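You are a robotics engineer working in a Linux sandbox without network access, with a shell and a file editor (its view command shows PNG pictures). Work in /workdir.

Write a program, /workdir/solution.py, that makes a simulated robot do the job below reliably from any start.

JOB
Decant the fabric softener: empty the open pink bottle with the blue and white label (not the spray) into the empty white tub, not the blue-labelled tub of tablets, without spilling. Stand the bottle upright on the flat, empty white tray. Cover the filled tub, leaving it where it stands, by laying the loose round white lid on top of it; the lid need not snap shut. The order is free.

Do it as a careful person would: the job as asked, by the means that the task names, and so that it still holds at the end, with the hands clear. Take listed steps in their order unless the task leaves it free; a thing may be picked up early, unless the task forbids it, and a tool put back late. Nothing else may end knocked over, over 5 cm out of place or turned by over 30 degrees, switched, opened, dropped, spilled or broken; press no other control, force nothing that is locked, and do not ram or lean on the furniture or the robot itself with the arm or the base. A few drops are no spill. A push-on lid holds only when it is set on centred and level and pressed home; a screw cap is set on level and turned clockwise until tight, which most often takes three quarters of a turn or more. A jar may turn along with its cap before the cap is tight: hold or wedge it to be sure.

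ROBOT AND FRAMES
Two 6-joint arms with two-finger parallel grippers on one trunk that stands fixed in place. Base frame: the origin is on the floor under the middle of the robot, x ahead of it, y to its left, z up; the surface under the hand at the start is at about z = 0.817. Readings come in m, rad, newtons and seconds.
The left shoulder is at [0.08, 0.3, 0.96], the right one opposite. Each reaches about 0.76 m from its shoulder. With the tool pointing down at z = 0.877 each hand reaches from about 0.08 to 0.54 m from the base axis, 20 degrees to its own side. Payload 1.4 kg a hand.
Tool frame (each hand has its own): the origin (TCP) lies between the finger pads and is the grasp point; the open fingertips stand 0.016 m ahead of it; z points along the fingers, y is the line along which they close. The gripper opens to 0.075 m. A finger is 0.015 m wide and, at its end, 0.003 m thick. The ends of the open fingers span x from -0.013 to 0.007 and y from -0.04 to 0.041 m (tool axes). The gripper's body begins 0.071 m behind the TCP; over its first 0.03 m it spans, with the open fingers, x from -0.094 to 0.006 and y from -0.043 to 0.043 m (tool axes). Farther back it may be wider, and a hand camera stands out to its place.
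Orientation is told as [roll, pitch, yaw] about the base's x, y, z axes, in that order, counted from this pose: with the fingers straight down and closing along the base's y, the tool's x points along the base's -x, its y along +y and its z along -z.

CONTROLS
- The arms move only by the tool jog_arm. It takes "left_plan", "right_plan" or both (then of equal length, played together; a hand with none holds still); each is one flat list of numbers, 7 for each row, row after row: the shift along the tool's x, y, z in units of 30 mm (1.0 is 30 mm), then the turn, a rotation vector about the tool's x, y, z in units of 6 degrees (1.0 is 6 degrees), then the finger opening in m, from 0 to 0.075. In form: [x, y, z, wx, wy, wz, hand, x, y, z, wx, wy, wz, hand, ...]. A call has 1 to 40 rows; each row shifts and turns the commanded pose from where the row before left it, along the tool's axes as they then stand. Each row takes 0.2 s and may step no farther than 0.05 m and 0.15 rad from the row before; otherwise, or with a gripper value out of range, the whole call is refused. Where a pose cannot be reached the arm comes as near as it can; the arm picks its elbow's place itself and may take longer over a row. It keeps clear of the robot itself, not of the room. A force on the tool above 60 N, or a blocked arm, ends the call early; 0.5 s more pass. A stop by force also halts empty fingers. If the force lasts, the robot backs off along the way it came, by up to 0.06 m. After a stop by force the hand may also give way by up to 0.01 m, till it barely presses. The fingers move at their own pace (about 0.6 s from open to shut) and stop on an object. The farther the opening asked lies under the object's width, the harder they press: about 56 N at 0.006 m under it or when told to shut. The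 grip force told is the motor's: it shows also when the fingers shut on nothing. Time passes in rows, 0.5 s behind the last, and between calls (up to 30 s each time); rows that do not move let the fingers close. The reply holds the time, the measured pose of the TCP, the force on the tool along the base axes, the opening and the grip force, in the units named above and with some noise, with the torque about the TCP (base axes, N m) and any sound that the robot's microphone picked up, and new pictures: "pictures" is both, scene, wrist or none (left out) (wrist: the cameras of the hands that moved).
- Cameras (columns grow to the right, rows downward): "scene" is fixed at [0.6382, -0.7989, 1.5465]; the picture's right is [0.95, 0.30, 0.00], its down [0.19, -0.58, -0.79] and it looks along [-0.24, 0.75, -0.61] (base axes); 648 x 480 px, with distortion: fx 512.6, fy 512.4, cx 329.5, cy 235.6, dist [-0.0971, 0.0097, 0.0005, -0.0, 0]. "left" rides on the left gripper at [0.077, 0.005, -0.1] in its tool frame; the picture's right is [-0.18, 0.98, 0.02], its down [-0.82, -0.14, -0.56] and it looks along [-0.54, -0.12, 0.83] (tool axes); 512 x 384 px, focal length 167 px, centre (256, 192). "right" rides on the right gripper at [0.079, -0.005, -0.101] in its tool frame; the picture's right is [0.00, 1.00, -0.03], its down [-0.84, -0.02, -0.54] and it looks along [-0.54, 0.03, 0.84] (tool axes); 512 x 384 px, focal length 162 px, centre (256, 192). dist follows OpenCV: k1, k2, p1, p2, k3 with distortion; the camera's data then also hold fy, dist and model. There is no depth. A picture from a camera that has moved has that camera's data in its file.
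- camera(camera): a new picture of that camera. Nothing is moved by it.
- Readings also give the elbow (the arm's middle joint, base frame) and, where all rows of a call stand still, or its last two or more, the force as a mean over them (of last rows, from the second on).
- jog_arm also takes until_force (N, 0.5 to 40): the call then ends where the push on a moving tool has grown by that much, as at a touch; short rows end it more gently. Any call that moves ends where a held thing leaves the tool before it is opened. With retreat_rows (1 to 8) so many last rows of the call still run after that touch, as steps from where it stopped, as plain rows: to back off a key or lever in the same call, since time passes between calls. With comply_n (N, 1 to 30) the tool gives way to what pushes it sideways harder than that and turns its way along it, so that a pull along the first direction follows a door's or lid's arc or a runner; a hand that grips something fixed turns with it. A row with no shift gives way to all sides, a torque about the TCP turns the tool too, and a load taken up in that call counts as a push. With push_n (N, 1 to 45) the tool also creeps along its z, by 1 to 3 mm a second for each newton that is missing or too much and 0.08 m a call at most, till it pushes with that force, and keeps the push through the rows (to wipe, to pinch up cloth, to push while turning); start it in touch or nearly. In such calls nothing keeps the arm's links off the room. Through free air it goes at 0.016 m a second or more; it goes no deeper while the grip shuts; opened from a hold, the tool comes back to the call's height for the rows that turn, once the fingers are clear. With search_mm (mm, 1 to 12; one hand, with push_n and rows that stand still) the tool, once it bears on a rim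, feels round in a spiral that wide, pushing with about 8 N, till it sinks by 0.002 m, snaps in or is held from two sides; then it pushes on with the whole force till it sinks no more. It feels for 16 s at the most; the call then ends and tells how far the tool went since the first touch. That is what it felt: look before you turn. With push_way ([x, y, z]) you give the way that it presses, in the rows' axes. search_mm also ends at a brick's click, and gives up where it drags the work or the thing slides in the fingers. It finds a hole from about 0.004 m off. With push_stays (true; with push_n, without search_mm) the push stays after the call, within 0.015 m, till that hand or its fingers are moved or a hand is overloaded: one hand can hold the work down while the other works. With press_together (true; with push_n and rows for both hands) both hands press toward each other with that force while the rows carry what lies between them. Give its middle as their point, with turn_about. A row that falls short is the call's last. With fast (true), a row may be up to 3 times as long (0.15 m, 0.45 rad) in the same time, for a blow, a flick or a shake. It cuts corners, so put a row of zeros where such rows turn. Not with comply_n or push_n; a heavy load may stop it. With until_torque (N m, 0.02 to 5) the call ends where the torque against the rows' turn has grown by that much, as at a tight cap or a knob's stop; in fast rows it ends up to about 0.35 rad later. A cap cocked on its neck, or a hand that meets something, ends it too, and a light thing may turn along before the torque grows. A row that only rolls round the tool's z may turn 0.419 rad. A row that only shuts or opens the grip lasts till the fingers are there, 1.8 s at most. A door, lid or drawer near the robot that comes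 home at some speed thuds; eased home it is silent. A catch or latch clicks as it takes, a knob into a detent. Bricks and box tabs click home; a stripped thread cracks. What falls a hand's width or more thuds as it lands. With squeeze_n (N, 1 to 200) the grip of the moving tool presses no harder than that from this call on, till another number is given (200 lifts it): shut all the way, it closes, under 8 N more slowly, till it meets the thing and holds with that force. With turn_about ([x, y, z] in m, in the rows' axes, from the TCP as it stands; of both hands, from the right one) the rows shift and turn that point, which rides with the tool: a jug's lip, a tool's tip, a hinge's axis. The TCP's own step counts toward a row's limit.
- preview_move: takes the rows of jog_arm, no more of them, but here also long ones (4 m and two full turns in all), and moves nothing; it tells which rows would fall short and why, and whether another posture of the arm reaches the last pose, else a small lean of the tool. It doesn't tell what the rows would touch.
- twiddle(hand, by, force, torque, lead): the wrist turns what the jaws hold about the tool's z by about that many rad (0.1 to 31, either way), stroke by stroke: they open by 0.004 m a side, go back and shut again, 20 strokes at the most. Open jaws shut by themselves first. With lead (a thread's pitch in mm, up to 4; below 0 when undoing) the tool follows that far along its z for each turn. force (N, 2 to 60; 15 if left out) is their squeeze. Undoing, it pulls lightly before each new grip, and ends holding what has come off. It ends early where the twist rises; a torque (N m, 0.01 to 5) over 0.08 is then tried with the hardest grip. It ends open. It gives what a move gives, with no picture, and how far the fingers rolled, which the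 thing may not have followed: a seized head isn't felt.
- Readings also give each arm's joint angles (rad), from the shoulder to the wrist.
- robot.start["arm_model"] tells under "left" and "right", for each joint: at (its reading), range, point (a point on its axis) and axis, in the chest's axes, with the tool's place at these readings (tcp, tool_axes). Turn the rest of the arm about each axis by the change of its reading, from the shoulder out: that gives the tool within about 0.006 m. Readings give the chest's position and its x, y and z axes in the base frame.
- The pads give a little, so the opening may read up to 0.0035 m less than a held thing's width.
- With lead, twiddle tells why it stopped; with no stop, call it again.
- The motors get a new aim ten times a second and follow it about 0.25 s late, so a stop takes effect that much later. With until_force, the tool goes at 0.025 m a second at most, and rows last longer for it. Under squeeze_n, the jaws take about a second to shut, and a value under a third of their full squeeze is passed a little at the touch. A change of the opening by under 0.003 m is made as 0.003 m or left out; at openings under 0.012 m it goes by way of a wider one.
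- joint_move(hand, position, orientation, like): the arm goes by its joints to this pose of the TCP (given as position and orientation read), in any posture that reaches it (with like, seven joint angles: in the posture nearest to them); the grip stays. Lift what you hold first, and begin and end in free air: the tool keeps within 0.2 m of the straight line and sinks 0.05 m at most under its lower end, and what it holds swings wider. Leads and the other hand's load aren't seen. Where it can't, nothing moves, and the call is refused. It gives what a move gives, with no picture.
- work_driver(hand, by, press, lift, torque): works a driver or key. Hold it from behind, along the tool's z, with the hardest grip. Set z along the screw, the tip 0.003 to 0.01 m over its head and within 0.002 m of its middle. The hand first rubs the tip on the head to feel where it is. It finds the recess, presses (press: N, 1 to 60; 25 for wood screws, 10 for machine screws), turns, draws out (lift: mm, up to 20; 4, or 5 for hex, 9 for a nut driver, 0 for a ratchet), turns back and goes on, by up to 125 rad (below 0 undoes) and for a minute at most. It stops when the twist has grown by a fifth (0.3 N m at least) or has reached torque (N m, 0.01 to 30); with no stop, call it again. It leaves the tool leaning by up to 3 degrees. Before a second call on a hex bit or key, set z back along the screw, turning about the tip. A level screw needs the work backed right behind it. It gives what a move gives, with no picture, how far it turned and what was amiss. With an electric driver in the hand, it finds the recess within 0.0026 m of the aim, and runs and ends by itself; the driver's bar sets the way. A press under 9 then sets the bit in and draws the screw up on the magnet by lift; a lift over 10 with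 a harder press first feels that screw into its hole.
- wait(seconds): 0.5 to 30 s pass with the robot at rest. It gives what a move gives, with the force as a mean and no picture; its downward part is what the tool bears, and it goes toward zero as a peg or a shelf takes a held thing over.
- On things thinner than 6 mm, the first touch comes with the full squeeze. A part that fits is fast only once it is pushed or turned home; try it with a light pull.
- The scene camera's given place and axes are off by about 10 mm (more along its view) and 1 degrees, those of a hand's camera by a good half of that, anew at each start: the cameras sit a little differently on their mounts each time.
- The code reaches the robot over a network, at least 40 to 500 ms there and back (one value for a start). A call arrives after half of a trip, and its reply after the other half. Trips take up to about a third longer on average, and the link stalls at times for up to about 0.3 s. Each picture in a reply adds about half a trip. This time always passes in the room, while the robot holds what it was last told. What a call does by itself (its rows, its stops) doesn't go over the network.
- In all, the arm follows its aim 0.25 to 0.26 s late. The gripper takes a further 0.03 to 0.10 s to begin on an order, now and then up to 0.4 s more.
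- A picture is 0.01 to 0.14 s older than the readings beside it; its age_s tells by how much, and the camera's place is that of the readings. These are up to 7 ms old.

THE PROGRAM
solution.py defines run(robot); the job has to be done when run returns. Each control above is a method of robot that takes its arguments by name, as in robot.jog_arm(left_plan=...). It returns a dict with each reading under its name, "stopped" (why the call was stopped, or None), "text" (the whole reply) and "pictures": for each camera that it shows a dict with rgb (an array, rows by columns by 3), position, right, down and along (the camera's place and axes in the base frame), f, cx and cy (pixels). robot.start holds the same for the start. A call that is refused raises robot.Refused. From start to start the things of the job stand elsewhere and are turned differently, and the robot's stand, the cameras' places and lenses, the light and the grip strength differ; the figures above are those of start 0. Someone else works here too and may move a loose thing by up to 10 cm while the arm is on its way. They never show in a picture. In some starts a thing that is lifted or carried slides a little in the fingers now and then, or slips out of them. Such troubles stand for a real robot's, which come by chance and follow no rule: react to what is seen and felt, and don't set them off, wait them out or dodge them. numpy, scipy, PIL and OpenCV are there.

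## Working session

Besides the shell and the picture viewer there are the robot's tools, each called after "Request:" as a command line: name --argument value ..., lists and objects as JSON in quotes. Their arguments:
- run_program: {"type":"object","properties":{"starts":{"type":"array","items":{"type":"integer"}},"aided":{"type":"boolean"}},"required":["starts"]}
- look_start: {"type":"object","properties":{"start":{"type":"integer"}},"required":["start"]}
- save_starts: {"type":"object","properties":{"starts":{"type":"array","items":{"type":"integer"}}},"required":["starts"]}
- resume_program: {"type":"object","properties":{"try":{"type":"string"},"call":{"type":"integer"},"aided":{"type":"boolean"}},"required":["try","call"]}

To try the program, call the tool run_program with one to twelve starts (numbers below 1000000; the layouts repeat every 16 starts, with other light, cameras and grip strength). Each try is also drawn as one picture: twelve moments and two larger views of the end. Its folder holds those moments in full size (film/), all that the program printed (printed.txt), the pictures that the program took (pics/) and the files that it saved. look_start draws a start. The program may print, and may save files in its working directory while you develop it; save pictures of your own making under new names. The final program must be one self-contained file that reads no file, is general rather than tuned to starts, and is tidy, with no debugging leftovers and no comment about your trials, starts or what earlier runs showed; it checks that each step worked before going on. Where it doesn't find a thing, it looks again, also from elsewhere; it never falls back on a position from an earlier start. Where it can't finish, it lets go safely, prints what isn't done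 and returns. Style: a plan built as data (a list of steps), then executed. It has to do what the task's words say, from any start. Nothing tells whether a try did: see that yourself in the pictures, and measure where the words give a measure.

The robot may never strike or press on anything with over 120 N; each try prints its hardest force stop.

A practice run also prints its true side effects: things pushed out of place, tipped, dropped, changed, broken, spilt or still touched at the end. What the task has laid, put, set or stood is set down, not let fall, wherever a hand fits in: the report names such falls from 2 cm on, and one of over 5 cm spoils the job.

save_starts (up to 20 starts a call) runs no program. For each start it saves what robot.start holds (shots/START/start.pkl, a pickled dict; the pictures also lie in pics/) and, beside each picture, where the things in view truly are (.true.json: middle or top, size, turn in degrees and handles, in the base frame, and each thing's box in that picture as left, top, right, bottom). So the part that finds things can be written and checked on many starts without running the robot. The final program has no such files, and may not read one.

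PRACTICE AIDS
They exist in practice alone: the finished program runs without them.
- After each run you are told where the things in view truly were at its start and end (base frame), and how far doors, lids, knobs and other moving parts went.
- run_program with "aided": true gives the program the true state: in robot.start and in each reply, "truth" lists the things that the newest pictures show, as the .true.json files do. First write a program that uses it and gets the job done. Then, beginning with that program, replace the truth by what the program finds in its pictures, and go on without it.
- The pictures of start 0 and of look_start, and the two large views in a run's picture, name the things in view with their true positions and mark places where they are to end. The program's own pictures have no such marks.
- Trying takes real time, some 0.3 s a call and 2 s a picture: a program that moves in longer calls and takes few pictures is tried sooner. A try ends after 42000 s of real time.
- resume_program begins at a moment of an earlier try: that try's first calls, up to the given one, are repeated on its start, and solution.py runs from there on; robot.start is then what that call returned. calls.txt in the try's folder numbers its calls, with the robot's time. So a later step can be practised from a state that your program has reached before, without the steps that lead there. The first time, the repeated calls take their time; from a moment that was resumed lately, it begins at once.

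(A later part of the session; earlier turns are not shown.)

```bash
cd /workdir && ls && ls src dev runs && wc -l src/* && cat src/a_head.py src/b_arm.py src/c_shapes.py
```

```text
dev
pics
runs
shots
solution.py
src
start0
v
dev:
build.sh
cal_f.py
cal_s.py
e1.py
e2.py
e3.py
e4.py
kin.py
lay.py
lib.py
man.py
mk.sh
mkviews.py
mock.py
mont.py
replay.py
rig.py
s1.py
sh.py
spy.py
sq.py
t1.py
t10.py
t11.py
t2.py
t3.py
t4.py
t5.py
t6.py
t7.py
t8.py
t9.py
viz.py

runs:
002_start0
003_start0
004_start0
005_start0
007_start1
007_start10
007_start11
007_start14
007_start2
007_start3
007_start4
007_start5
007_start6
007_start7
007_start8
007_start9
008_start0
009_start0
010_start1
010_start10
010_start13
010_start2
010_start23
010_start3

src:
a_head.py
b_arm.py
c_shapes.py
d_view.py
e_find.py
f_belief.py
g_motion.py
h_bench.py
i_moves.py
j_bottle.py
k_lid.py
l_plan.py
  113 src/a_head.py
   88 src/b_arm.py
  136 src/c_shapes.py
  189 src/d_view.py
   72 src/e_find.py
   39 src/f_belief.py
  135 src/g_motion.py
  206 src/h_bench.py
  145 src/i_moves.py
  213 src/j_bottle.py
   89 src/k_lid.py
   38 src/l_plan.py
 1463 total
"""Decant the fabric softener, stand the bottle on the tray and cover the tub.

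Things are found by fitting their outlines to the pictures.  The straight lines
of the room tell how each camera, and so each hand, is truly turned.  The job is
a list of steps, each with an action and a check (see PLAN at the end).
"""
from collections import namedtuple
from itertools import combinations, product

import cv2
import numpy as np
from scipy.spatial.transform import Rotation

DEG = np.pi / 180
MM = 0.001
UP = np.array([0.0, 0.0, 1.0])


class Setback(Exception):
    """A step went wrong in a way that another attempt may mend."""


class GiveUp(Exception):
    """A step cannot be finished."""


# ---------------------------------------------------------------- geometry

def unit(v):
    v = np.asarray(v, float)
    return v / np.maximum(np.linalg.norm(v, axis=-1, keepdims=True), 1e-12)


def turn(vector):
    """Rotation matrices of rotation vectors."""
    vector = np.array(vector, float)
    return Rotation.from_rotvec(vector.reshape(-1, 3)).as_matrix().reshape(vector.shape + (3,))


def turn_vector(matrix):
    return Rotation.from_matrix(matrix).as_rotvec()


def turn_onto(a, b):
    """The smallest rotation that takes direction a to direction b."""
    axis = np.cross(a, b)
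    return turn(unit(axis) * np.arctan2(np.linalg.norm(axis), np.dot(a, b)))


def heading(angle):
    angle = np.asarray(angle, float)
    return np.stack([np.cos(angle), np.sin(angle), 0 * angle], -1)


def bearing(v):
    return np.arctan2(v[..., 1], v[..., 0])


def gap(a, b):
    """Level distance between two points."""
    return float(np.hypot(a[0] - b[0], a[1] - b[1]))


def dot(a, b):
    return (a * b).sum(-1)


def tool_axes(azimuth, pitch, roll=0.0):
    """Axes of a tool that points along azimuth, pitch below level, rolled about its z."""
    angles = np.stack(np.broadcast_arrays(azimuth, pitch + np.pi / 2, roll), -1)
    return Rotation.from_euler("ZYZ", angles).as_matrix()


class Pose:
    """A place and axes; both may carry leading dimensions to hold many poses."""

    def __init__(self, place, axes=None):
        self.place = np.array(place, float)
        self.axes = np.eye(3) if axes is None else np.array(axes, float)

    def __matmul__(self, other):
        return Pose(self.place + (self.axes @ other.place[..., None])[..., 0], self.axes @ other.axes)

    def __getitem__(self, index):
        return Pose(self.place[index], self.axes[index])

    def inverse(self):
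        back = np.swapaxes(self.axes, -1, -2)
        return Pose(-(back @ self.place[..., None])[..., 0], back)

    def apply(self, points):
        return np.asarray(points, float) @ np.swapaxes(self.axes, -1, -2) + self.place[..., None, :]

    def shifted(self, shift):
        return Pose(self.place + shift, self.axes)

    def tilt(self):
        return np.arccos(np.clip(self.axes[..., 2, 2], -1, 1))

    def line_to(self, other, step=0.01, swing=3 * DEG):
        """Poses along the straight way to another pose, that one included."""
        vector = turn_vector(other.axes @ self.axes.T)
        shift = other.place - self.place
        count = int(max(np.linalg.norm(shift) / step, np.linalg.norm(vector) / swing)) + 1
        part = np.arange(1, count + 1)[:, None] / count
        return Pose(self.place + part * shift, turn(part * vector) @ self.axes)


def stack(*poses):
    """Rows of poses from equally long lists of them."""
    return Pose(np.stack([pose.place for pose in poses], 1), np.stack([pose.axes for pose in poses], 1))


# ---------------------------------------------------------------- the arm's build

UPPER_ARM, FOREARM, WRIST_LINK, HAND_LENGTH, HAND_OFFSET, ELBOW_BEND = 0.264, 0.2522, 0.074, 0.1663, 0.044, 0.2403
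JOINT_LOW = np.array([-2.58, -1.53, 0.42, -1.535, 0.22, -2.059])
JOINT_HIGH = np.array([3.01, 2.05, 3.05, 1.535, 2.92, 2.059])
WIDE_OPEN = 0.075


def arm_root(side):
    return np.array([0.06, 0.3 * side, 0.96])


def solve_joints(side, tool):
    """The six joint angles that give a tool pose; out of reach, the elbow passes its limit."""
    x, z = tool.axes[..., 0], tool.axes[..., 2]
    wrist = tool.place - HAND_LENGTH * z - HAND_OFFSET * x - arm_root(side)
    azimuth = bearing(wrist)
    out = heading(azimuth)
    droop = np.arctan2(dot(z, out), z[..., 2]) % (2 * np.pi)
    veer = np.arcsin(np.clip(dot(z, heading(azimuth + np.pi / 2)), -1, 1))
    a, b = dot(wrist, out) - 0.02 - WRIST_LINK * np.sin(droop), wrist[..., 2] - WRIST_LINK * np.cos(droop)
    cosine = (a * a + b * b - UPPER_ARM ** 2 - FOREARM ** 2) / (2 * UPPER_ARM * FOREARM)
    fold = np.arccos(np.clip(cosine, -1, 1))
    shoulder = np.arctan2(a, b) - np.arctan2(FOREARM * np.sin(fold), UPPER_ARM + FOREARM * np.cos(fold))
    elbow = fold + ELBOW_BEND - np.maximum(cosine - 1, 0)
    unrolled = np.cos(droop)[..., None] * out - np.sin(droop)[..., None] * UP
    roll = np.arctan2(dot(np.cross(unrolled, x), z), dot(unrolled, x))
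    return np.stack([-side * azimuth, shoulder, elbow, droop - shoulder - elbow,
                     np.pi / 2 + side * veer, -side * roll], -1)


def joint_room(joints):
    """How far the joint nearest to its limit is from it."""
    return np.minimum(joints - JOINT_LOW, JOINT_HIGH - joints).min(-1)


def arm_chain(side, joints):
    """The places of shoulder, elbow, forearm root and both wrist joints, and the tool's pose."""
    swing, shoulder, elbow, bend, veer, roll = np.moveaxis(np.asarray(joints, float), -1, 0)[..., None]
    out, sideways = heading(-side * swing[..., 0]), heading(np.pi / 2 - side * swing[..., 0])

    def along(angle):
        return np.sin(angle) * out + np.cos(angle) * UP

    droop, veer = shoulder + elbow + bend, side * (veer - np.pi / 2)
    first = arm_root(side) + 0.02 * out
    second = first + UPPER_ARM * along(shoulder)
    third = second + FOREARM * along(shoulder + elbow - ELBOW_BEND)
    wrist = third + WRIST_LINK * along(droop)
    z = np.cos(veer) * along(droop) + np.sin(veer) * sideways
    x = (turn(-side * roll * z) @ along(droop + np.pi / 2)[..., None])[..., 0]
    tool = Pose(wrist + HAND_LENGTH * z + HAND_OFFSET * x, np.stack([x, np.cross(z, x), z], -1))
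    return (first, second, third - 0.245 * along(shoulder + elbow), third, wrist), tool


def box(*spans):
    return np.array(list(product(*spans)), float)


BALL = unit(np.delete(box(*3 * [(-1, 0, 1)]), 13, 0))


def rod(a, b, radius):
    return np.concatenate([np.add(a, radius * BALL), np.add(b, radius * BALL)])


def arm_parts(side, joints):
    """Convex clouds of points round the arm's links."""
    chain = arm_chain(side, joints)[0]
    return [rod(a, b, 0.045) for a, b in zip(chain, chain[1:])]


def hand_parts(opening):
    """Convex clouds of points, in the tool's frame: two fingers, body, motor, camera."""
    finger = np.concatenate([box((-0.005, 0.006), (0, 0.003), (0.016,)), box((-0.025, 0.006), (0, 0.008), (-0.01,)),
                             box((-0.075, 0.006), (0,), (-0.062,)), box((-0.02, 0.006), (0.027,), (-0.06,))])
    fingers = [(finger + [0, opening / 2, 0]) * [1, side, 1] for side in (-1, 1)]
    return fingers + [box((-0.094, 0.006), (-0.043, 0.043), (-0.095, -0.066)),
                      rod((-0.044, 0, -0.11), (-0.044, 0, -0.18), 0.034),
                      rod((0.088, 0, -0.115), (0.02, 0, -0.15), 0.018)]


def skin(parts):
    """Points spread through convex clouds, for telling how near they come to something."""
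    points = np.concatenate(parts + [(part[:, None] + part).reshape(-1, 3) / 2 for part in parts if len(part) < 20])
    return points[np.unique(np.round(points / 0.01), axis=0, return_index=True)[1]]


# ---------------------------------------------------------------- shapes

# How red, green and blue change across an edge, going outward or upward.
ANY = (0.0, 0.0, 0.0)
LIGHTER = (0.33, 0.33, 0.33)
PINKER = (1.0, -1.0, 0.0)
PALER = (-1.0, 1.0, 0.0)
GREENER = (-0.2, 0.6, -1.0)

# Colours, as tests on the logarithms of red, green and blue, less the counter's, that all reach 1 on that colour.
PINK = ((2.5, -2.5, 0.0), (0.0, -8.0, 8.0))
BLUE = ((-2.0, 0.0, 2.0), (0.0, -3.0, 3.0))
GREEN = ((0.0, 6.0, -6.0), (-25.0, 25.0, 0.0), (0.0, -2.5, 0.0))

Outline = namedtuple("Outline", "points along across change")


def join(outlines):
    return Outline(*(np.concatenate(parts) for parts in zip(*outlines)))


def stroke(a, b, across, change, count):
    """Outline samples along a straight edge."""
    a, b = np.array(a, float), np.array(b, float)
    part = (np.arange(count)[:, None] + 0.5) / count
    return Outline(a + part * (b - a), *(np.tile(v, (count, 1)) for v in ((b - a) / count, across, change)))


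class Round:
    """A thing that is round about its z, with the origin under its foot.

    walls: (height, radius, height, radius, change) of the flanks that show in outline.
    rings: (height, radius, change, kind) of its level edges; kind is "foot", "band" or "rim".
    tints: (height, colour) of the coloured zones that tell it from other things.
    play: how much it may have shifted (mm) and turned (degrees) in the fingers between two looks.
    """
    yaws = (0.0,)

    def __init__(self, name, profile, walls, rings, tints=(), play=(0,) * 6):
        self.name, self.walls, self.rings, self.tints = name, walls, rings, tints
        self.play = np.array(play) * np.repeat([MM, DEG], 3)
        self.heights, self.radii = np.array(profile).T
        self.height, self.radius = self.heights[-1], self.radii.max()
        spokes = heading(np.arange(16) * np.pi / 8)
        levels = np.union1d(self.heights, np.arange(0, self.height, 0.02))
        self.cloud = np.concatenate([spokes * np.interp(h, self.heights, self.radii) + h * UP for h in levels])

    def outline(self, eye):
        """The edges that show from the eye, which is given in the thing's own frame."""
        far, toward = max(np.hypot(eye[0], eye[1]), 1e-6), bearing(eye)
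        parts = []
        for h0, r0, h1, r1, change in self.walls:
            cosine = (r0 + (r1 - r0) / (h1 - h0) * (eye[2] - h0)) / far
            if abs(cosine) < 0.95:
                for out in heading(toward + np.array([-1, 1]) * np.arccos(cosine)):
                    parts.append(stroke(r0 * out + h0 * UP, r1 * out + h1 * UP, out, change,
                                        max(3, int((h1 - h0) / 0.004))))
        for h, r, change, kind in self.rings:
            count = int(2 * np.pi * r / 0.005)
            out = heading(toward + np.arange(count) * 2 * np.pi / count)
            whole = (kind == "rim" and eye[2] > h) or (kind == "foot" and eye[2] < h)
            if not whole:
                out = out[out @ eye > r + 0.08 * far]
            across = np.tile(UP, (len(out), 1)) if kind == "band" else out + (UP if kind == "rim" else -UP)
            if whole:
                across = out
            parts.append(Outline(r * out + h * UP, np.cross(UP, out) * 0.005, across, np.tile(change, (len(out), 1))))
        return join(parts)

    def distance(self, points):
        """About how far points, in the thing's frame, lie outside it."""
        out = np.hypot(points[..., 0], points[..., 1]) - np.interp(points[..., 2], self.heights, self.radii)
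        return outside(out, points[..., 2] - self.height)


class Tray:
    """A shallow oblong dish with rounded corners, with the origin under its middle."""
    name = "tray"
    half = np.array([0.085, 0.070])
    corner, height, floor, radius = 0.016, 0.015, 0.003, 0.10
    yaws, tints = np.arange(0, 180, 5) * DEG, ()

    def __init__(self):
        self.cloud = np.array([[x * self.half[0], y * self.half[1], h]
                               for x, y, h in product((-1, 1), (-1, 1), (0, self.height))])

    def outline(self, eye):
        parts = []
        for k, out in enumerate(heading(np.arange(4) * np.pi / 2)):
            middle = out * (self.half[k % 2] - 0.001) + self.height * UP
            side = np.cross(UP, out) * (self.half[1 - k % 2] - self.corner)
            parts.append(stroke(middle - side, middle + side, out, ANY, 22))
        return join(parts)

    def distance(self, points):
        return outside((np.abs(points[..., :2]) - self.half).max(-1), points[..., 2] - self.height)


def outside(a, b):
    """Signed distance from a square corner, given the distances beyond its two faces."""
    return np.hypot(np.maximum(a, 0), np.maximum(b, 0)) + np.minimum(np.maximum(a, b), 0)


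BOTTLE = Round("bottle", [(0, 0.0335), (0.116, 0.0335), (0.160, 0.016), (0.188, 0.016)],
               [(0.008, 0.0335, 0.036, 0.0335, PALER), (0.042, 0.034, 0.112, 0.034, ANY),
                (0.124, 0.0295, 0.160, 0.0147, PALER), (0.178, 0.0143, 0.186, 0.0143, PALER)],
               [(0.003, 0.0318, PALER, "foot"), (0.039, 0.034, PALER, "band"), (0.0567, 0.034, LIGHTER, "band"),
                (0.1144, 0.034, PINKER, "band"), (0.188, 0.0143, PALER, "rim")],
               [(0.022, PINK), (0.048, BLUE), (0.128, PINK), (0.150, PINK)], play=(4, 2, 3, 1, 2.5, 0))
TUB = Round("tub", [(0, 0.054), (0.097, 0.061)],
            [(0.005, 0.054, 0.090, 0.060, ANY)],
            [(0.0062, 0.054, GREENER, "band"), (0.0235, 0.0553, LIGHTER, "band"), (0.0975, 0.0594, ANY, "rim")],
            [(0.015, GREEN)])
LID = Round("lid", [(0, 0.065), (0.009, 0.065)],
            [(0.002, 0.064, 0.007, 0.064, ANY)],
            [(0.0, 0.0638, ANY, "foot"), (0.0083, 0.0635, ANY, "rim")], play=(2.5, 2.5, 2.5, 2, 2, 0))
TRAY = Tray()

# The outline of a finger as its camera sees it: x, y beyond the pad, z in the tool's frame.
FINGER_TIP = MM * np.array((6.2, 0.7, 14.8))
FINGER_INNER = MM * np.array([(3.4, 0.1, 15.9), (-5.2, 0.1, 15.8), (-10.2, 0.0, 10.1), (-18.0, 0.0, 1.2),
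                              (-27.0, 0.6, -9.0), (-35.8, 1.2, -18.6), (-43.9, 1.8, -27.2)])
FINGER_OUTER = MM * np.array([(5.9, 2.3, 15.3), (6.0, 3.0, 13.1), (6.1, 5.7, -2.8), (6.4, 7.2, -12.2),
                              (6.7, 11.8, -24.0), (6.8, 16.3, -35.1), (6.9, 20.1, -44.2)])


def finger_outline(opening):
    parts = []
    for side, (line, out) in product((-1, 1), ((FINGER_INNER, -1), (FINGER_OUTER, 1))):
        line = (line + [0, opening / 2, 0]) * [1, side, 1]
        parts += [stroke(a, b, (0, side * out, 0), LIGHTER, 5) for a, b in zip(line, line[1:])]
        tip = (FINGER_TIP + [0, opening / 2, 0]) * [1, side, 1]
        parts += 3 * [stroke(tip - [0, 0.002, 0], tip + [0, 0.002, 0], (1, 0, 1), LIGHTER, 1)]
    return join(parts)
```

```bash
cd /workdir && cat src/d_view.py src/e_find.py src/f_belief.py
```

```text
# ---------------------------------------------------------------- pictures

class View:
    """One picture, with the best known pose of its camera (x right, y down, z along the view)."""

    def __init__(self, picture, arm=None):
        self.arm, self.joints = arm, arm and arm.joints()
        self.rgb = np.ascontiguousarray(picture["rgb"], np.uint8)
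        self.image = cv2.GaussianBlur(self.rgb.astype(np.float32), (0, 0), 0.6)
        self.focal = np.array([picture["f"], picture.get("fy", picture["f"])])
        self.centre = np.array([picture["cx"], picture["cy"]]) - 0.5
        self.lens = np.array(picture.get("dist", np.zeros(5)), float)
        u, _, v = np.linalg.svd(np.column_stack([picture["right"], picture["down"], picture["along"]]))
        self.pose = Pose(picture["position"], u @ v)
        self.cover = np.full(self.rgb.shape[:2], np.inf, np.float32)

    def project(self, points):
        local = (points - self.pose.place) @ self.pose.axes
        depth = np.maximum(local[..., 2], 1e-3)
        x, y = local[..., 0] / depth, local[..., 1] / depth
        if self.lens.any():
            k1, k2, p1, p2, k3 = self.lens
            r = np.minimum(x * x + y * y, 1.5)
            grow = 1 + r * (k1 + r * (k2 + r * k3))
            x, y = (x * grow + 2 * p1 * x * y + p2 * (r + 2 * x * x),
                    y * grow + 2 * p2 * x * y + p1 * (r + 2 * y * y))
        return np.clip(np.stack([x, y], -1) * self.focal + self.centre, -1e4, 1e4)

    def rays(self, pixels):
        flat = ((np.asarray(pixels, float) - self.centre) / self.focal).reshape(-1, 1, 2)
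        flat = cv2.undistortPoints(flat, np.eye(3), self.lens).reshape(-1, 2)
        return unit(np.column_stack([flat, np.ones(len(flat))]))

    def sample(self, pixels):
        return cv2.remap(self.image, pixels.astype(np.float32), None, cv2.INTER_CUBIC,
                         borderMode=cv2.BORDER_REPLICATE)

    def covered(self, clouds):
        """A map of the distance behind which convex bodies hide the view."""
        cover = self.cover.copy()
        for cloud in clouds:
            ahead = cloud[(cloud - self.pose.place) @ self.pose.axes[:, 2] > 0.01]
            if len(ahead) > 3:
                mask = np.zeros(cover.shape, np.uint8)
                cv2.fillConvexPoly(mask, cv2.convexHull(np.round(self.project(ahead)).astype(np.int32)), 1)
                mask = cv2.dilate(mask, np.ones((5, 5), np.uint8)) > 0
                cover[mask] = np.minimum(cover[mask], np.linalg.norm(cloud.mean(0) - self.pose.place))
        return cover

    def shows(self, points, cover=None):
        cover = self.cover if cover is None else cover
        pixels = np.round(self.project(points)).astype(int)
        within = np.clip(pixels, 3, np.array(cover.shape[::-1]) - 4)
        free = np.linalg.norm(points - self.pose.place, axis=-1) < cover[within[..., 1], within[..., 0]]
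        return free & (within == pixels).all(-1)

    def room_axes(self, guess, span):
        """The camera's axes in the room's square frame, from straight lines, and how unsure they are."""
        grey = (255 * (cv2.cvtColor(self.rgb, cv2.COLOR_RGB2GRAY) / 255.0) ** 0.7).astype(np.uint8)
        lines = cv2.createLineSegmentDetector(cv2.LSD_REFINE_STD, 0.8, 0.6, 1.2).detect(grey)[0]
        lines = np.zeros((0, 4)) if lines is None else lines.reshape(-1, 4)
        length = np.hypot(*(lines[:, :2] - lines[:, 2:]).T)
        column, row = np.clip((lines[:, :2] + lines[:, 2:]) / 2, 0, np.array(grey.shape[::-1]) - 1).astype(int).T
        keep = (length > 14) & np.isinf(self.cover[row, column])
        if keep.sum() < 12:
            return guess, span
        a, b, length = self.rays(lines[keep, :2]), self.rays(lines[keep, 2:]), length[keep]
        normal, middle = unit(np.cross(a, b)).T, unit(a + b).T

        def lean(axes):
            return np.sqrt(np.maximum(1 - (axes @ middle) ** 2, 0.02))

        ticks = np.arange(-span, span + 1e-6, 1.5 * DEG)
        grid = np.array(list(product(ticks, repeat=3)))
        tried = turn(grid) @ guess
        votes = np.exp(-0.5 * ((np.abs(tried @ normal) / lean(tried)).min(1) / 0.022) ** 2) @ np.minimum(length, 100)
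        axes = tried[np.argmax(votes * np.exp(-0.1 * dot(grid, grid) / span ** 2))]
        noise, each = 0.003 + 0.25 / length, np.arange(len(length))
        for slack in (0.02, 0.012, 0.008, 0.004, 0.002, 0, 0, 0):
            turned, scale = axes @ normal, lean(axes)
            way = np.abs(turned / scale).argmin(0)
            miss = (turned / scale)[way, each]
            slope = np.cross(turned.T, np.eye(3)[way]) / scale[way, each, None]
            weight = np.maximum(1 - (miss / (3 * (noise + slack))) ** 2, 0) ** 2 / noise ** 2
            sure = slope.T @ (slope * weight[:, None]) + np.eye(3) / span ** 2
            axes = turn(-np.linalg.solve(sure, slope.T @ (weight * miss))) @ axes
        return axes, np.linalg.eigvalsh(sure)[0] ** -0.5

    def profiles(self, outline, pose, reach, cover):
        """Edge strength across an outline: its points, pixels, normals, weights, offsets and strengths."""
        points = pose.apply(outline.points)
        seen = self.shows(points, cover)
        if seen.sum() < 4:
            return None
        points, change = points[seen], outline.change[seen]
        pixels = self.project(points)
        along = self.project(points + outline.along[seen] @ pose.axes.T) - pixels
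        across = self.project(points + 1e-4 * outline.across[seen] @ pose.axes.T) - pixels
        normal = unit(along[:, ::-1] * [1, -1])
        normal *= np.where(dot(normal, across) < 0, -1, 1)[:, None]
        offsets = np.arange(-reach - 1.5, reach + 1.6, 0.5)
        line = pixels[:, None] + offsets[:, None] * normal[:, None]
        colour = sum(self.sample(line + k * unit(along)[:, None]) for k in (-1, 0, 1)) / 3
        step = (colour[:, 3:] - colour[:, :-3]) / (colour.mean((1, 2), keepdims=True) + 20)
        light = step.mean(-1)
        loose = np.sqrt(light ** 2 + 2 * ((step - light[..., None]) ** 2).sum(-1))
        strength = np.where(change.any(1)[:, None], np.maximum(dot(step, change[:, None]), 0), loose)
        weight = np.minimum(np.linalg.norm(along, axis=1) / 3, 1)
        return Profiles(outline.points[seen], pixels, normal, weight, (offsets[3:] + offsets[:-3]) / 2, strength)


Profiles = namedtuple("Profiles", "points pixels normal weight offsets strength")
Fit = namedtuple("Fit", "pose sure support shown")


def clarity(strength):
    return strength ** 2 / (strength ** 2 + 0.04 ** 2)


def nearest_edges(found, reach):
    """For each profile, the offset of the likeliest edge and how clear that edge is."""
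    left, middle, right = found.strength[:, :-2], found.strength[:, 1:-1], found.strength[:, 2:]
    offsets = found.offsets[1:-1]
    appeal = middle / (middle + 0.15) * np.exp(-(offsets / reach) ** 2) * ((middle >= left) & (middle > right))
    each, best = np.arange(len(middle)), appeal.argmax(1)
    a, b, c = left[each, best], middle[each, best], right[each, best]
    fine = np.clip(0.25 * (c - a) / np.maximum(2 * b - a - c, 1e-9), -0.25, 0.25)
    return offsets[best] + fine, clarity(b) * (appeal[each, best] > 0)


def nudged(pose, change):
    return Pose(pose.place + change[:3], turn(change[3:]) @ pose.axes)


def slopes(view, found, pose):
    """How many pixels each outline point moves along its normal for a change of the pose."""
    moved = [view.project(nudged(pose, 1e-5 * way).apply(found.points)) for way in np.eye(6)]
    return np.column_stack([dot(m - found.pixels, found.normal) / 1e-5 for m in moved])


def fit_outline(view, cover, outline_from, start, spread, search=0):
    """Fit a thing's pose to the edges in a view.

    The columns of spread are the changes of pose (shift, turn) of one standard deviation.  With
    search, that many poses round the start are scored first and the best of them are refined.
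    """
    def measure(pose, reach):
        outline = outline_from((view.pose.place - pose.place) @ pose.axes)
        found = view.profiles(outline, pose, reach, cover)
        return (found, slopes(view, found, pose), len(found.points) / len(outline.points)) if found else (None, None, 0)

    def refine(state):
        for reach in np.array([3, 3, 2, 1, 1]) + np.round(3 * blur) / 2:
            found, slope, shown = measure(nudged(start, spread @ state), reach)
            if not found:
                return Fit(start, np.zeros((6, 6)), 0.0, 0.0), 0.0
            offset, clear = nearest_edges(found, reach)
            lever, change = slope @ spread, np.zeros(len(state))
            for width in reach * np.array([1.2, 0.8, 0.6, 0.6]):
                weight = found.weight * clear / (1 + ((offset - lever @ change) / width) ** 2) ** 2 / blur ** 2
                change = np.linalg.solve(lever.T @ (lever * weight[:, None]) + np.eye(len(state)),
                                         lever.T @ (weight * offset) - state)
            state = state + change
        support = np.average(clear * np.exp(-0.5 * ((offset - lever @ change) / blur) ** 2), weights=found.weight)
        fit = Fit(nudged(start, spread @ state), slope.T @ (slope * weight[:, None]), support, shown)
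        return fit, support * np.exp(-0.01 * state @ state)

    blur = np.hypot(0.8, MM * view.focal[0] / max(np.linalg.norm(start.place - view.pose.place), 0.1))
    seeds, (found, slope, _) = [np.zeros(spread.shape[1])], measure(start, 30)
    if search and found:
        tried = np.random.default_rng(0).normal(0, 1.2, (search, spread.shape[1]))
        soft = cv2.GaussianBlur(found.strength / (found.strength + 0.1), (7, 1), 1.5)
        moves = tried @ (slope @ spread).T
        index = np.clip(np.round((moves - found.offsets[0]) * 2).astype(int), 0, len(found.offsets) - 1)
        score = soft[np.arange(len(soft)), index] @ found.weight
        for _ in range(3):
            best = np.argmax(score)
            seeds.append(tried[best])
            score[((moves - moves[best]) ** 2).mean(1) < 4] = -1
    return max((refine(seed) for seed in seeds), key=lambda result: result[1])[0]


def spread_of(shift, swing=(0, 0, 0), axes=None):
    """Independent deviations along and about the given axes, as fit_outline takes them."""
    axes = np.eye(3) if axes is None else axes
    full = np.kron(np.eye(2), axes) * np.concatenate([np.broadcast_to(shift, 3), np.broadcast_to(swing, 3)])
    return full[:, np.abs(full).sum(0) > 0]


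# ---------------------------------------------------------------- searching the counter

CELL = 0.003
PLAN_GRID = np.moveaxis(np.mgrid[0.30:0.93:CELL, -0.66:0.66:CELL, 0:1], 0, -1)[:, :, 0]


def plan_colours(view, points, cover):
    """Logarithms of the colours at a grid of points, and where they can be seen."""
    return np.log(np.maximum(view.sample(view.project(points)), 0) + 10), view.shows(points, cover)


def colour_match(view, cover, points, colour, level):
    """How well a colour matches at a grid of points, judged against the counter, and where they can be seen."""
    counter, seen = plan_colours(view, PLAN_GRID[60:130:4, ::6] + level * UP, cover)
    white = np.median(counter[seen] if seen.sum() > 50 else np.log(view.image + 10).reshape(-1, 3), 0)
    colours, seen = plan_colours(view, points, cover)
    return np.clip(((colours - white) @ np.transpose(colour)).min(-1), 0, 1), seen


def tint_scores(view, cover, thing, feet):
    """How well the colours agree with the thing standing at each of a grid of places, and how much of it shows."""
    scores, shown = [], []
    for toward in heading(bearing(view.pose.place - feet) + np.reshape([-0.4, 0.4], (2, 1, 1))):
        zones = [colour_match(view, cover, feet + height * UP + toward * np.interp(height, thing.heights, thing.radii),
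                              colour, feet[0, 0, 2]) for height, colour in thing.tints]
        shown.append(np.mean([seen for _, seen in zones], 0) ** 3)
        scores.append(np.min([np.where(seen, match, 1) for match, seen in zones], 0) * shown[-1])
    return np.mean(scores, 0), np.mean(shown, 0)


def rim_scores(view, cover, thing, level):
    """For each yaw, how well the edges agree with the thing's rim over each place, and how much of it shows."""
    colours, seen = plan_colours(view, PLAN_GRID + (level + thing.height) * UP, cover)
    down, across = (cv2.Scharr(colours.mean(-1), -1, *way) / 16 * seen for way in ((0, 1), (1, 0)))
    power = down ** 2 + across ** 2
    busy = cv2.blur(power / (power + 0.1 ** 2), (23, 23))
    power += 0.03 ** 2
    outline, reach = thing.outline(10 * UP), int(thing.radius / CELL) + 5
    top = outline.points[:, 2] > thing.height - 0.0015

    def gather(field, cells, weights):
        kernel = np.zeros((2 * reach + 1,) * 2, np.float32)
        np.add.at(kernel, tuple(cells.T), weights / len(cells))
        return cv2.filter2D(field, -1, cv2.GaussianBlur(kernel, (3, 3), 0.6), borderType=cv2.BORDER_CONSTANT)

    for yaw in thing.yaws:
        cells = np.round((outline.points[top] @ turn(-yaw * UP))[:, :2] / CELL).astype(int) + reach
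        angle = 2 * (bearing(outline.across[top]) + yaw)
        if yaw == 0:
            shown = gather(seen.astype(np.float32), cells, 1.0)
        yield (gather((down ** 2 - across ** 2) / power, cells, np.cos(angle))
               + gather(2 * down * across / power, cells, np.sin(angle)) - 0.5 * busy), shown


def likely_poses(looks, thing, level, allowed, count=4):
    """The allowed poses on the counter at which the (view, cover) pairs together look most like the thing."""
    slack = cv2.getStructuringElement(cv2.MORPH_ELLIPSE, (9, 9))
    total, weight = np.zeros((2, len(thing.yaws)) + PLAN_GRID.shape[:2])
    for view, cover in looks:
        clues = list(enumerate(rim_scores(view, cover, thing, level))) if thing is not BOTTLE else []
        if thing.tints:
            clues.append((0, 0.7 * np.array(tint_scores(view, cover, thing, PLAN_GRID + level * UP))))
        for k, (scores, shown) in clues:
            total[k] += cv2.GaussianBlur(cv2.dilate(scores, slack), (0, 0), 2)
            weight[k] += shown
    merit = np.where(allowed, total / (weight + 0.3), -1)
    for _ in range(count):
        k, row, column = np.unravel_index(np.argmax(merit), merit.shape)
        yield Pose(PLAN_GRID[row, column] + level * UP, turn(thing.yaws[k] * UP))
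        merit[:, max(row - 8, 0):row + 9, max(column - 8, 0):column + 9] = -1


# ---------------------------------------------------------------- measured quantities

class Belief:
    """A Kalman filter over named blocks of numbers."""

    def __init__(self):
        self.state, self.doubt, self.slots = np.zeros(0), np.zeros((0, 0)), {}

    def __getitem__(self, name):
        return self.state[self.slots[name]]

    def renew(self, name, spread, value=0.0, keep=0.0):
        """Start a block afresh; keep is the share of its old value that carries over."""
        if name not in self.slots:
            self.slots[name] = len(self.state) + np.arange(len(spread))
            self.state, self.doubt = np.pad(self.state, (0, len(spread))), np.pad(self.doubt, (0, len(spread)))
        slot = self.slots[name]
        self.state[slot] = keep * self.state[slot] + (1 - keep) * np.asarray(value)
        self.doubt[slot] *= keep
        self.doubt[:, slot] *= keep
        self.doubt[slot, slot] += (1 - keep ** 2) * np.square(spread)

    def learn(self, miss, noise, gate=30.0):
        """Take in that miss() is zero up to noise, unless that is too unlikely; tell whether it was taken."""
        state, residue, columns = self.state, miss(), []
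        for way in np.eye(len(state)):
            self.state = state + 1e-6 * way
            columns.append((miss() - residue) / 1e-6)
        self.state, slope = state, np.column_stack(columns)
        weight = np.linalg.inv(slope @ self.doubt @ slope.T + noise)
        if residue @ weight @ residue > gate:
            return False
        gain = self.doubt @ slope.T @ weight
        self.state = state - gain @ residue
        self.doubt -= gain @ slope @ self.doubt
        self.doubt = (self.doubt + self.doubt.T) / 2
        return True
```

```bash
cd /workdir && cat src/g_motion.py src/h_bench.py
```

```text
# ---------------------------------------------------------------- moving an arm

JOINT_STIFFNESS = np.array([80.0, 80.0, 80.0, 22.0, 14.0, 10.0])
JOINT_FRICTION = DEG * np.array([0.2, 0.45, 0.45, 0.3, 0.2, 0.15])
HAND_SLACK = [1.5 * MM] * 3 + [0.4 * DEG] * 3


class Arm:
    """One arm.  Poses given to it and taken from it are true ones, with the errors of its readings taken out."""

    def __init__(self, robot, name, belief, readings):
        self.robot, self.name, self.belief, self.readings = robot, name, belief, readings
        self.side = 1 if name == "left" else -1
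        self.command, self.asked, self.calibrated = self.read_pose(), WIDE_OPEN, False
        self.mount = self.read_pose().inverse() @ View(robot.start["pictures"][name]).pose
        self.held, self.first_hold, self.weight = None, None, 0.0
        self.home_lever = self.levers(self.joints())[:3]
        belief.renew((name, "joints"), DEG * np.array([0.8, 0.6, 0.6, 2.5, 2.5, 2.5]))
        belief.renew((name, "shift"), [2.5 * MM] * 3)
        belief.renew((name, "slack"), HAND_SLACK)

    def read(self, quantity):
        return np.array(self.readings[f"{self.name}_{quantity}"], float)

    def read_pose(self):
        return Pose(self.read("position"), Rotation.from_euler("xyz", self.read("orientation")).as_matrix() * [-1, 1, -1])

    def joints(self):
        return solve_joints(self.side, self.read_pose())

    def levers(self, joints):
        """Shift and turn of the tool for a unit turn of each joint."""
        here, moved = (arm_chain(self.side, q)[1] for q in (joints, joints + 1e-5 * np.eye(6)))
        return np.hstack([moved.place - here.place, turn_vector(moved.axes @ here.axes.T)]).T / 1e-5

    def errors(self):
        bias, slack = self.belief[self.name, "joints"], self.belief[self.name, "slack"]
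        return bias, self.belief[self.name, "shift"] + slack[:3] - self.home_lever @ bias, turn(slack[3:])

    def tool(self, joints=None):
        bias, shift, twist = self.errors()
        pose = arm_chain(self.side, (self.joints() if joints is None else joints) + bias)[1]
        return Pose(pose.place + shift, pose.axes @ twist)

    def joints_for(self, pose):
        bias, shift, twist = self.errors()
        return solve_joints(self.side, Pose(pose.place - shift, pose.axes @ twist.T)) - bias

    def hold(self):
        """The held thing's pose in the tool's frame."""
        return self.first_hold @ nudged(Pose([0, 0, 0]), self.belief[self.name, "hold"])

    def room(self, pose):
        return joint_room(self.joints_for(pose))

    def azimuth(self, place):
        return bearing(place - arm_root(self.side))

    def sag(self, joints):
        """How far each joint gives under one newton at the tool."""
        return -self.levers(joints)[2] / JOINT_STIFFNESS

    def lag(self):
        return solve_joints(self.side, self.command) - self.joints()

    def felt_weight(self):
        """The load on the hand, from how far the joints have given; it falls as something bears the hand."""
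        pattern = self.sag(self.joints()) / JOINT_FRICTION
        return float(-pattern @ (self.lag() / JOINT_FRICTION) / (pattern @ pattern))

    def follow(self, path, step=0.03, swing=0.12):
        """Go through joint postures, leading the joints by what load and friction take; step and swing are per row."""
        path = np.vstack([self.joints(), path])
        tools = arm_chain(self.side, path)[1]
        turns = np.linalg.norm(turn_vector(tools.axes[1:] @ np.swapaxes(tools.axes[:-1], 1, 2)), axis=1)
        shifts = np.linalg.norm(np.diff(tools.place, axis=0), axis=1)
        clock = np.append(0, np.cumsum(np.maximum(shifts / step, turns / swing) + 1e-9))
        ticks = np.linspace(0, 1, int(1.5 * clock[-1]) + 2)
        ticks = clock[-1] * (ticks - 0.5 * np.sin(2 * np.pi * ticks) / (2 * np.pi))
        postures = np.column_stack([np.interp(ticks, clock, column) for column in path.T])
        rest = self.lag() + self.weight * self.sag(path[0])
        lead = np.clip(rest, -JOINT_FRICTION, JOINT_FRICTION)
        rest, commands = rest - lead, []
        for before, posture in zip(postures, postures[1:]):
            lead = np.clip(lead + 2 * (posture - before), -JOINT_FRICTION, JOINT_FRICTION)
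            rest = rest * np.exp(-np.abs(posture - before).max() / 0.15)
            commands.append(np.clip(posture + lead + rest - self.weight * self.sag(posture),
                                    JOINT_LOW + [0.01, 0.01, -0.12, 0.01, 0.0, 0.01], JOINT_HIGH - 0.01))
        self.send(arm_chain(self.side, commands + commands[-1:])[1])

    def send(self, poses, **options):
        """Command these poses, one row each where a row can be so long."""
        ends = [self.command]
        for pose in poses:
            ends += ends[-1].line_to(pose, 0.048, 0.145)
        for first in range(0, len(ends) - 1, 40):
            part = ends[first:first + 41]
            moves = [a.inverse() @ b for a, b in zip(part, part[1:])]
            rows = [[*move.place / 0.03, *turn_vector(move.axes) / (6 * DEG), self.asked] for move in moves]
            before = self.joints()
            reply = self.robot.jog_arm(**{f"{self.name}_plan": np.ravel(rows).tolist()}, **options)
            self.readings.update(reply)
            self.belief.renew((self.name, "slack"), HAND_SLACK, keep=0.98 * np.exp(-np.abs(self.joints() - before).max()))
            self.command = part[-1]
            if reply["stopped"] or "out of reach" in reply["text"]:
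                self.command = self.read_pose()
                raise Setback(f"the {self.name} arm stopped short ({reply['stopped'] or 'out of reach'})")

    def move(self, pose, step=0.02, swing=0.1):
        """Go straight to a pose."""
        path = self.joints_for(self.tool().line_to(pose))
        if joint_room(path).min() < min(joint_room(self.joints()), 0) - 0.06:
            raise Setback(f"the {self.name} hand cannot go straight to where it has to")
        self.follow(path, step, swing)

    def settle(self, pose, within=2 * MM, tries=4, point=(0, 0, 0)):
        """Correct the hand till a point that rides with it is where the pose puts it; return what is left."""
        for attempt in range(tries + 1):
            here = self.tool()
            miss = np.linalg.norm(here.apply([point]) - pose.apply([point]))
            if attempt == tries or max(miss, 0.1 * np.linalg.norm(turn_vector(here.axes.T @ pose.axes))) < within:
                return miss
            self.follow(self.joints_for(pose), 0.008, 0.04)

    def unload(self):
        """Command the pose that the hand is at, so that it neither bears nor presses on what it holds."""
        self.weight = 0.0
        self.send(self.command.line_to(self.read_pose()))

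    def fingers(self, opening, **options):
        self.asked = opening
        self.send([self.command] * 3, **options)
        return float(self.read("opening"))


# ---------------------------------------------------------------- what stands where

class Bench:
    """The counter, the things on it and the cameras that watch them."""

    def __init__(self, robot):
        self.robot, self.belief, self.readings = robot, Belief(), dict(robot.start)
        self.arms = self.left, self.right = [Arm(robot, name, self.belief, self.readings) for name in ("left", "right")]
        self.standing, self.edge, self.drained = {}, None, False
        self.scene = View(robot.start["pictures"]["scene"]).pose
        self.belief.renew("level", [0.012], 0.817)
        self.belief.renew("room", [10 * DEG])
        self.belief.renew("scene", [0.012] * 3 + [1.0 * DEG] * 3)
        for thing in (BOTTLE, TUB, LID, TRAY):
            self.belief.renew((thing, "size"), [0.012])
        self.level_view(self.view(robot.start["pictures"]["scene"]), 15 * DEG)

    @property
    def level(self):
        return self.belief["level"][0]

    @property
    def room(self):
        """Axes of the room: x into the counter, y along its front edge."""
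        return turn(self.belief["room"] * UP)

    def inset(self, points):
        """How far points lie in from the counter's front edge."""
        return (points - self.edge) @ self.room[:, 0]

    def holder(self, thing):
        return next((arm for arm in self.arms if arm.held is thing), None)

    def other(self, arm):
        return self.right if arm is self.left else self.left

    def nearer_arm(self, thing):
        return self.left if self.place(thing)[1] > 0 else self.right

    def pose(self, thing):
        arm = self.holder(thing)
        if arm:
            return arm.tool() @ arm.hold()
        return Pose(np.append(self.belief[thing], self.level), self.standing[thing])

    def place(self, thing):
        return self.pose(thing).place

    def size(self, thing):
        return 1 + self.belief[thing, "size"][0]

    def clearance(self, points, ignore=()):
        """How far each cloud of points keeps from the counter and from the things that stand on it."""
        distances = [outside(-self.inset(points), points[..., 2] - self.level)]
        for thing in self.standing:
            if thing not in ignore:
                pose = self.pose(thing)
                distances.append(thing.distance((points - pose.place) @ pose.axes))
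        return np.min(distances, axis=(0, -1))

    # -------- pictures

    def camera(self, view):
        return view.arm.tool(view.joints) @ view.arm.mount if view.arm else nudged(self.scene, self.belief["scene"])

    def view(self, picture, arm=None):
        view = View(picture, arm)
        view.pose, clouds = self.camera(view), []
        for other in self.arms:
            hand = [other.tool().apply(part) for part in hand_parts(other.read("opening"))]
            clouds += hand[:4] if other is arm else hand + arm_parts(other.side, other.joints())
        view.cover = view.covered(clouds)
        return view

    def level_view(self, view, span):
        """Learn from the room's straight lines how the view's camera is turned."""
        axes, unsure = view.room_axes(self.room.T @ view.pose.axes, span)
        if unsure < 0.5 * DEG:
            self.belief.learn(lambda: turn_vector(self.room @ axes @ self.camera(view).axes.T),
                              np.eye(3) * (0.12 * DEG + 2 * unsure) ** 2)
        view.pose = self.camera(view)
        return view

    def picture(self, arm=None):
        name = arm.name if arm else "scene"
        return self.robot.camera(camera=name)["pictures"][name]

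    def look(self, arm=None, span=3 * DEG):
        """A new view from an arm's camera, or from the fixed one."""
        view = self.view(self.picture(arm), arm)
        return self.level_view(view, span) if arm else view

    def look_all(self):
        return [self.look(arm) for arm in (*self.arms, None)]

    def calibrate(self, arm, pictures):
        """Find how a camera sits on its hand from the open fingers in its pictures."""
        view = View({**pictures[0], "rgb": np.mean([picture["rgb"] for picture in pictures], 0)})
        view.pose, outline = arm.mount, finger_outline(arm.read("opening"))
        fit = fit_outline(view, None, lambda eye: outline, Pose([0, 0, 0]), spread_of(0.0055, 0.6 * DEG), 20000)
        if fit.support > 0.8:
            arm.mount = fit.pose.inverse() @ arm.mount
        return fit.support > 0.8

    def look_for(self, thing, view):
        """The view, brought up to date, with what may hide the thing in it."""
        view.pose = self.camera(view)
        known = [*self.standing, *(arm.held for arm in self.arms if arm.held)]
        return view, view.covered([self.pose(other).apply(other.cloud) for other in known if other not in (thing, TRAY)])

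    # -------- finding things

    def sightings(self, thing, looks, guess, spread):
        """The thing's outline fitted in each view that shows the guessed place, and how convincing they are together."""
        found, total, weight = [], 0.0, 0.1
        for view, cover in looks:
            if view.shows(guess.apply(thing.cloud), cover).mean() < 0.25:
                continue
            fit = fit_outline(view, cover, thing.outline, guess,
                              spread_of(spread, (0, 0, 3 * DEG * (thing is TRAY))), 1500)
            merit = fit.support
            if thing.tints:
                score, shown = np.ravel(tint_scores(view, cover, thing, fit.pose.place[None, None]))
                merit *= 1 - 0.4 * max(shown - 1.5 * score, 0)
            if fit.shown > 0.35:
                total, weight = total + fit.shown ** 2 * merit, weight + fit.shown ** 2
                found += [(view, fit)] if merit > 0.5 else []
        return total / weight, found

    def note(self, thing, view, fit):
        """Take in one sighting; tell whether it agrees with what is believed."""
        count = 6 if self.holder(thing) else 3
        least = [0.7 * MM + 0.002 * np.linalg.norm(fit.pose.place - view.pose.place)] * 3 + [0.4 * DEG] * 3
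        noise = np.linalg.inv(fit.sure[:count, :count] + np.eye(count)) + np.diag(least[:count]) ** 2

        def miss():
            local = self.camera(view).inverse() @ self.pose(thing)
            pose = view.pose @ Pose(local.place / self.size(thing), local.axes)
            return np.append(pose.place - fit.pose.place, np.cross(fit.pose.axes[:, 2], pose.axes[:, 2]))[:count]

        return self.belief.learn(miss, noise, 14 + 2 * count)

    def check_hold(self, arm, views):
        """Measure anew how a thing lies in the hand; tell whether it is still there."""
        thing, found = arm.held, []
        for view in views:
            pose, look = self.pose(thing), self.look_for(thing, view)
            fits = [fit_outline(*look, thing.outline, pose, scale * spread_of(*np.split(thing.play, 2), pose.axes), count)
                    for scale, count in ((1, 500), (3, 8000))]
            fit = fits[int(fits[1].support > fits[0].support + 0.06)]
            found += [(view, fit)] if fit.shown > 0.35 and fit.support > 0.45 else []
        arm.first_hold = arm.hold()
        self.belief.renew((arm.name, "hold"), thing.play)
        if found and not self.note(thing, *found[0]):
            self.belief.renew((arm.name, "hold"), 6 * thing.play)
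            self.note(thing, *found[0])
        for sighting in found[1:]:
            self.note(thing, *sighting)
        return bool(found)

    def free_places(self, thing):
        """Where on the plan a thing can stand: on the counter, in reach and clear of the others."""
        reach = np.min([np.linalg.norm((PLAN_GRID - arm_root(side))[..., :2], axis=-1) for side in (-1, 1)], 0)
        free = (reach < 0.84) & (True if self.edge is None else self.inset(PLAN_GRID) > 0)
        for other in set(self.standing) - {thing, TRAY}:
            free &= np.linalg.norm((PLAN_GRID - self.place(other))[..., :2], axis=-1) > other.radius + 0.025
        return free

    def locate(self, thing, views, spread=0.005):
        """Look for a thing where it was and then all over the counter; tell whether it was found."""
        looks = [self.look_for(thing, view) for view in views]
        merit, found = self.sightings(thing, looks, self.pose(thing), 0.003) if thing in self.standing else (0, [])
        if merit < 0.62:
            for guess in likely_poses(looks, thing, self.level, self.free_places(thing)):
                rival = self.sightings(thing, looks, guess, (spread + 0.003, spread + 0.003, spread))
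                if rival[0] > max(merit + 0.02, 0.55):
                    merit, found = rival
        if merit < 0.5:
            return False
        found.sort(key=lambda sighting: -np.linalg.det(sighting[1].sure[:2, :2]))
        best, known = found[0][1].pose, thing in self.standing
        self.standing[thing] = best.axes
        if not known or not self.note(thing, *found[0]):
            self.belief.renew(thing, [0.05] * 2, best.place[:2])
            self.note(thing, *found[0])
        for sighting in found[1:]:
            self.note(thing, *sighting)
        return True

    def find_edge(self, views):
        """Find the counter's front edge: its upper corner, and the lower one from cameras in front of it."""
        inward, thickness = np.arange(0.33, 0.62, MM), np.arange(0.025, 0.06, 0.002)[:, None]
        grid = np.stack(np.meshgrid(inward, np.arange(-0.5, 0.5, 0.01), self.level, indexing="ij"), -1)[:, :, 0]
        votes = 0
        for view in views:
            colours, seen = plan_colours(view, grid @ self.room.T, None)
            change = np.abs(colours[3:] - colours[:-3]).mean(-1)
            strength = np.array([np.median(row[shown]) if shown.sum() > 15 else 0
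                                 for row, shown in zip(change, seen[3:] & seen[:-3])])
            ahead, _, above = (view.pose.place - self.level * UP) @ self.room
            lower = inward - np.maximum(inward - ahead, 0) * thickness / (above + thickness)
            for line in (inward, lower):
                votes = votes + np.interp(line, inward[3:] - 1.5 * MM, np.sqrt(strength)) * (1 if view.arm else 0.3)
        self.edge = self.room[:, 0] * inward[votes.max(0).argmax()]
```

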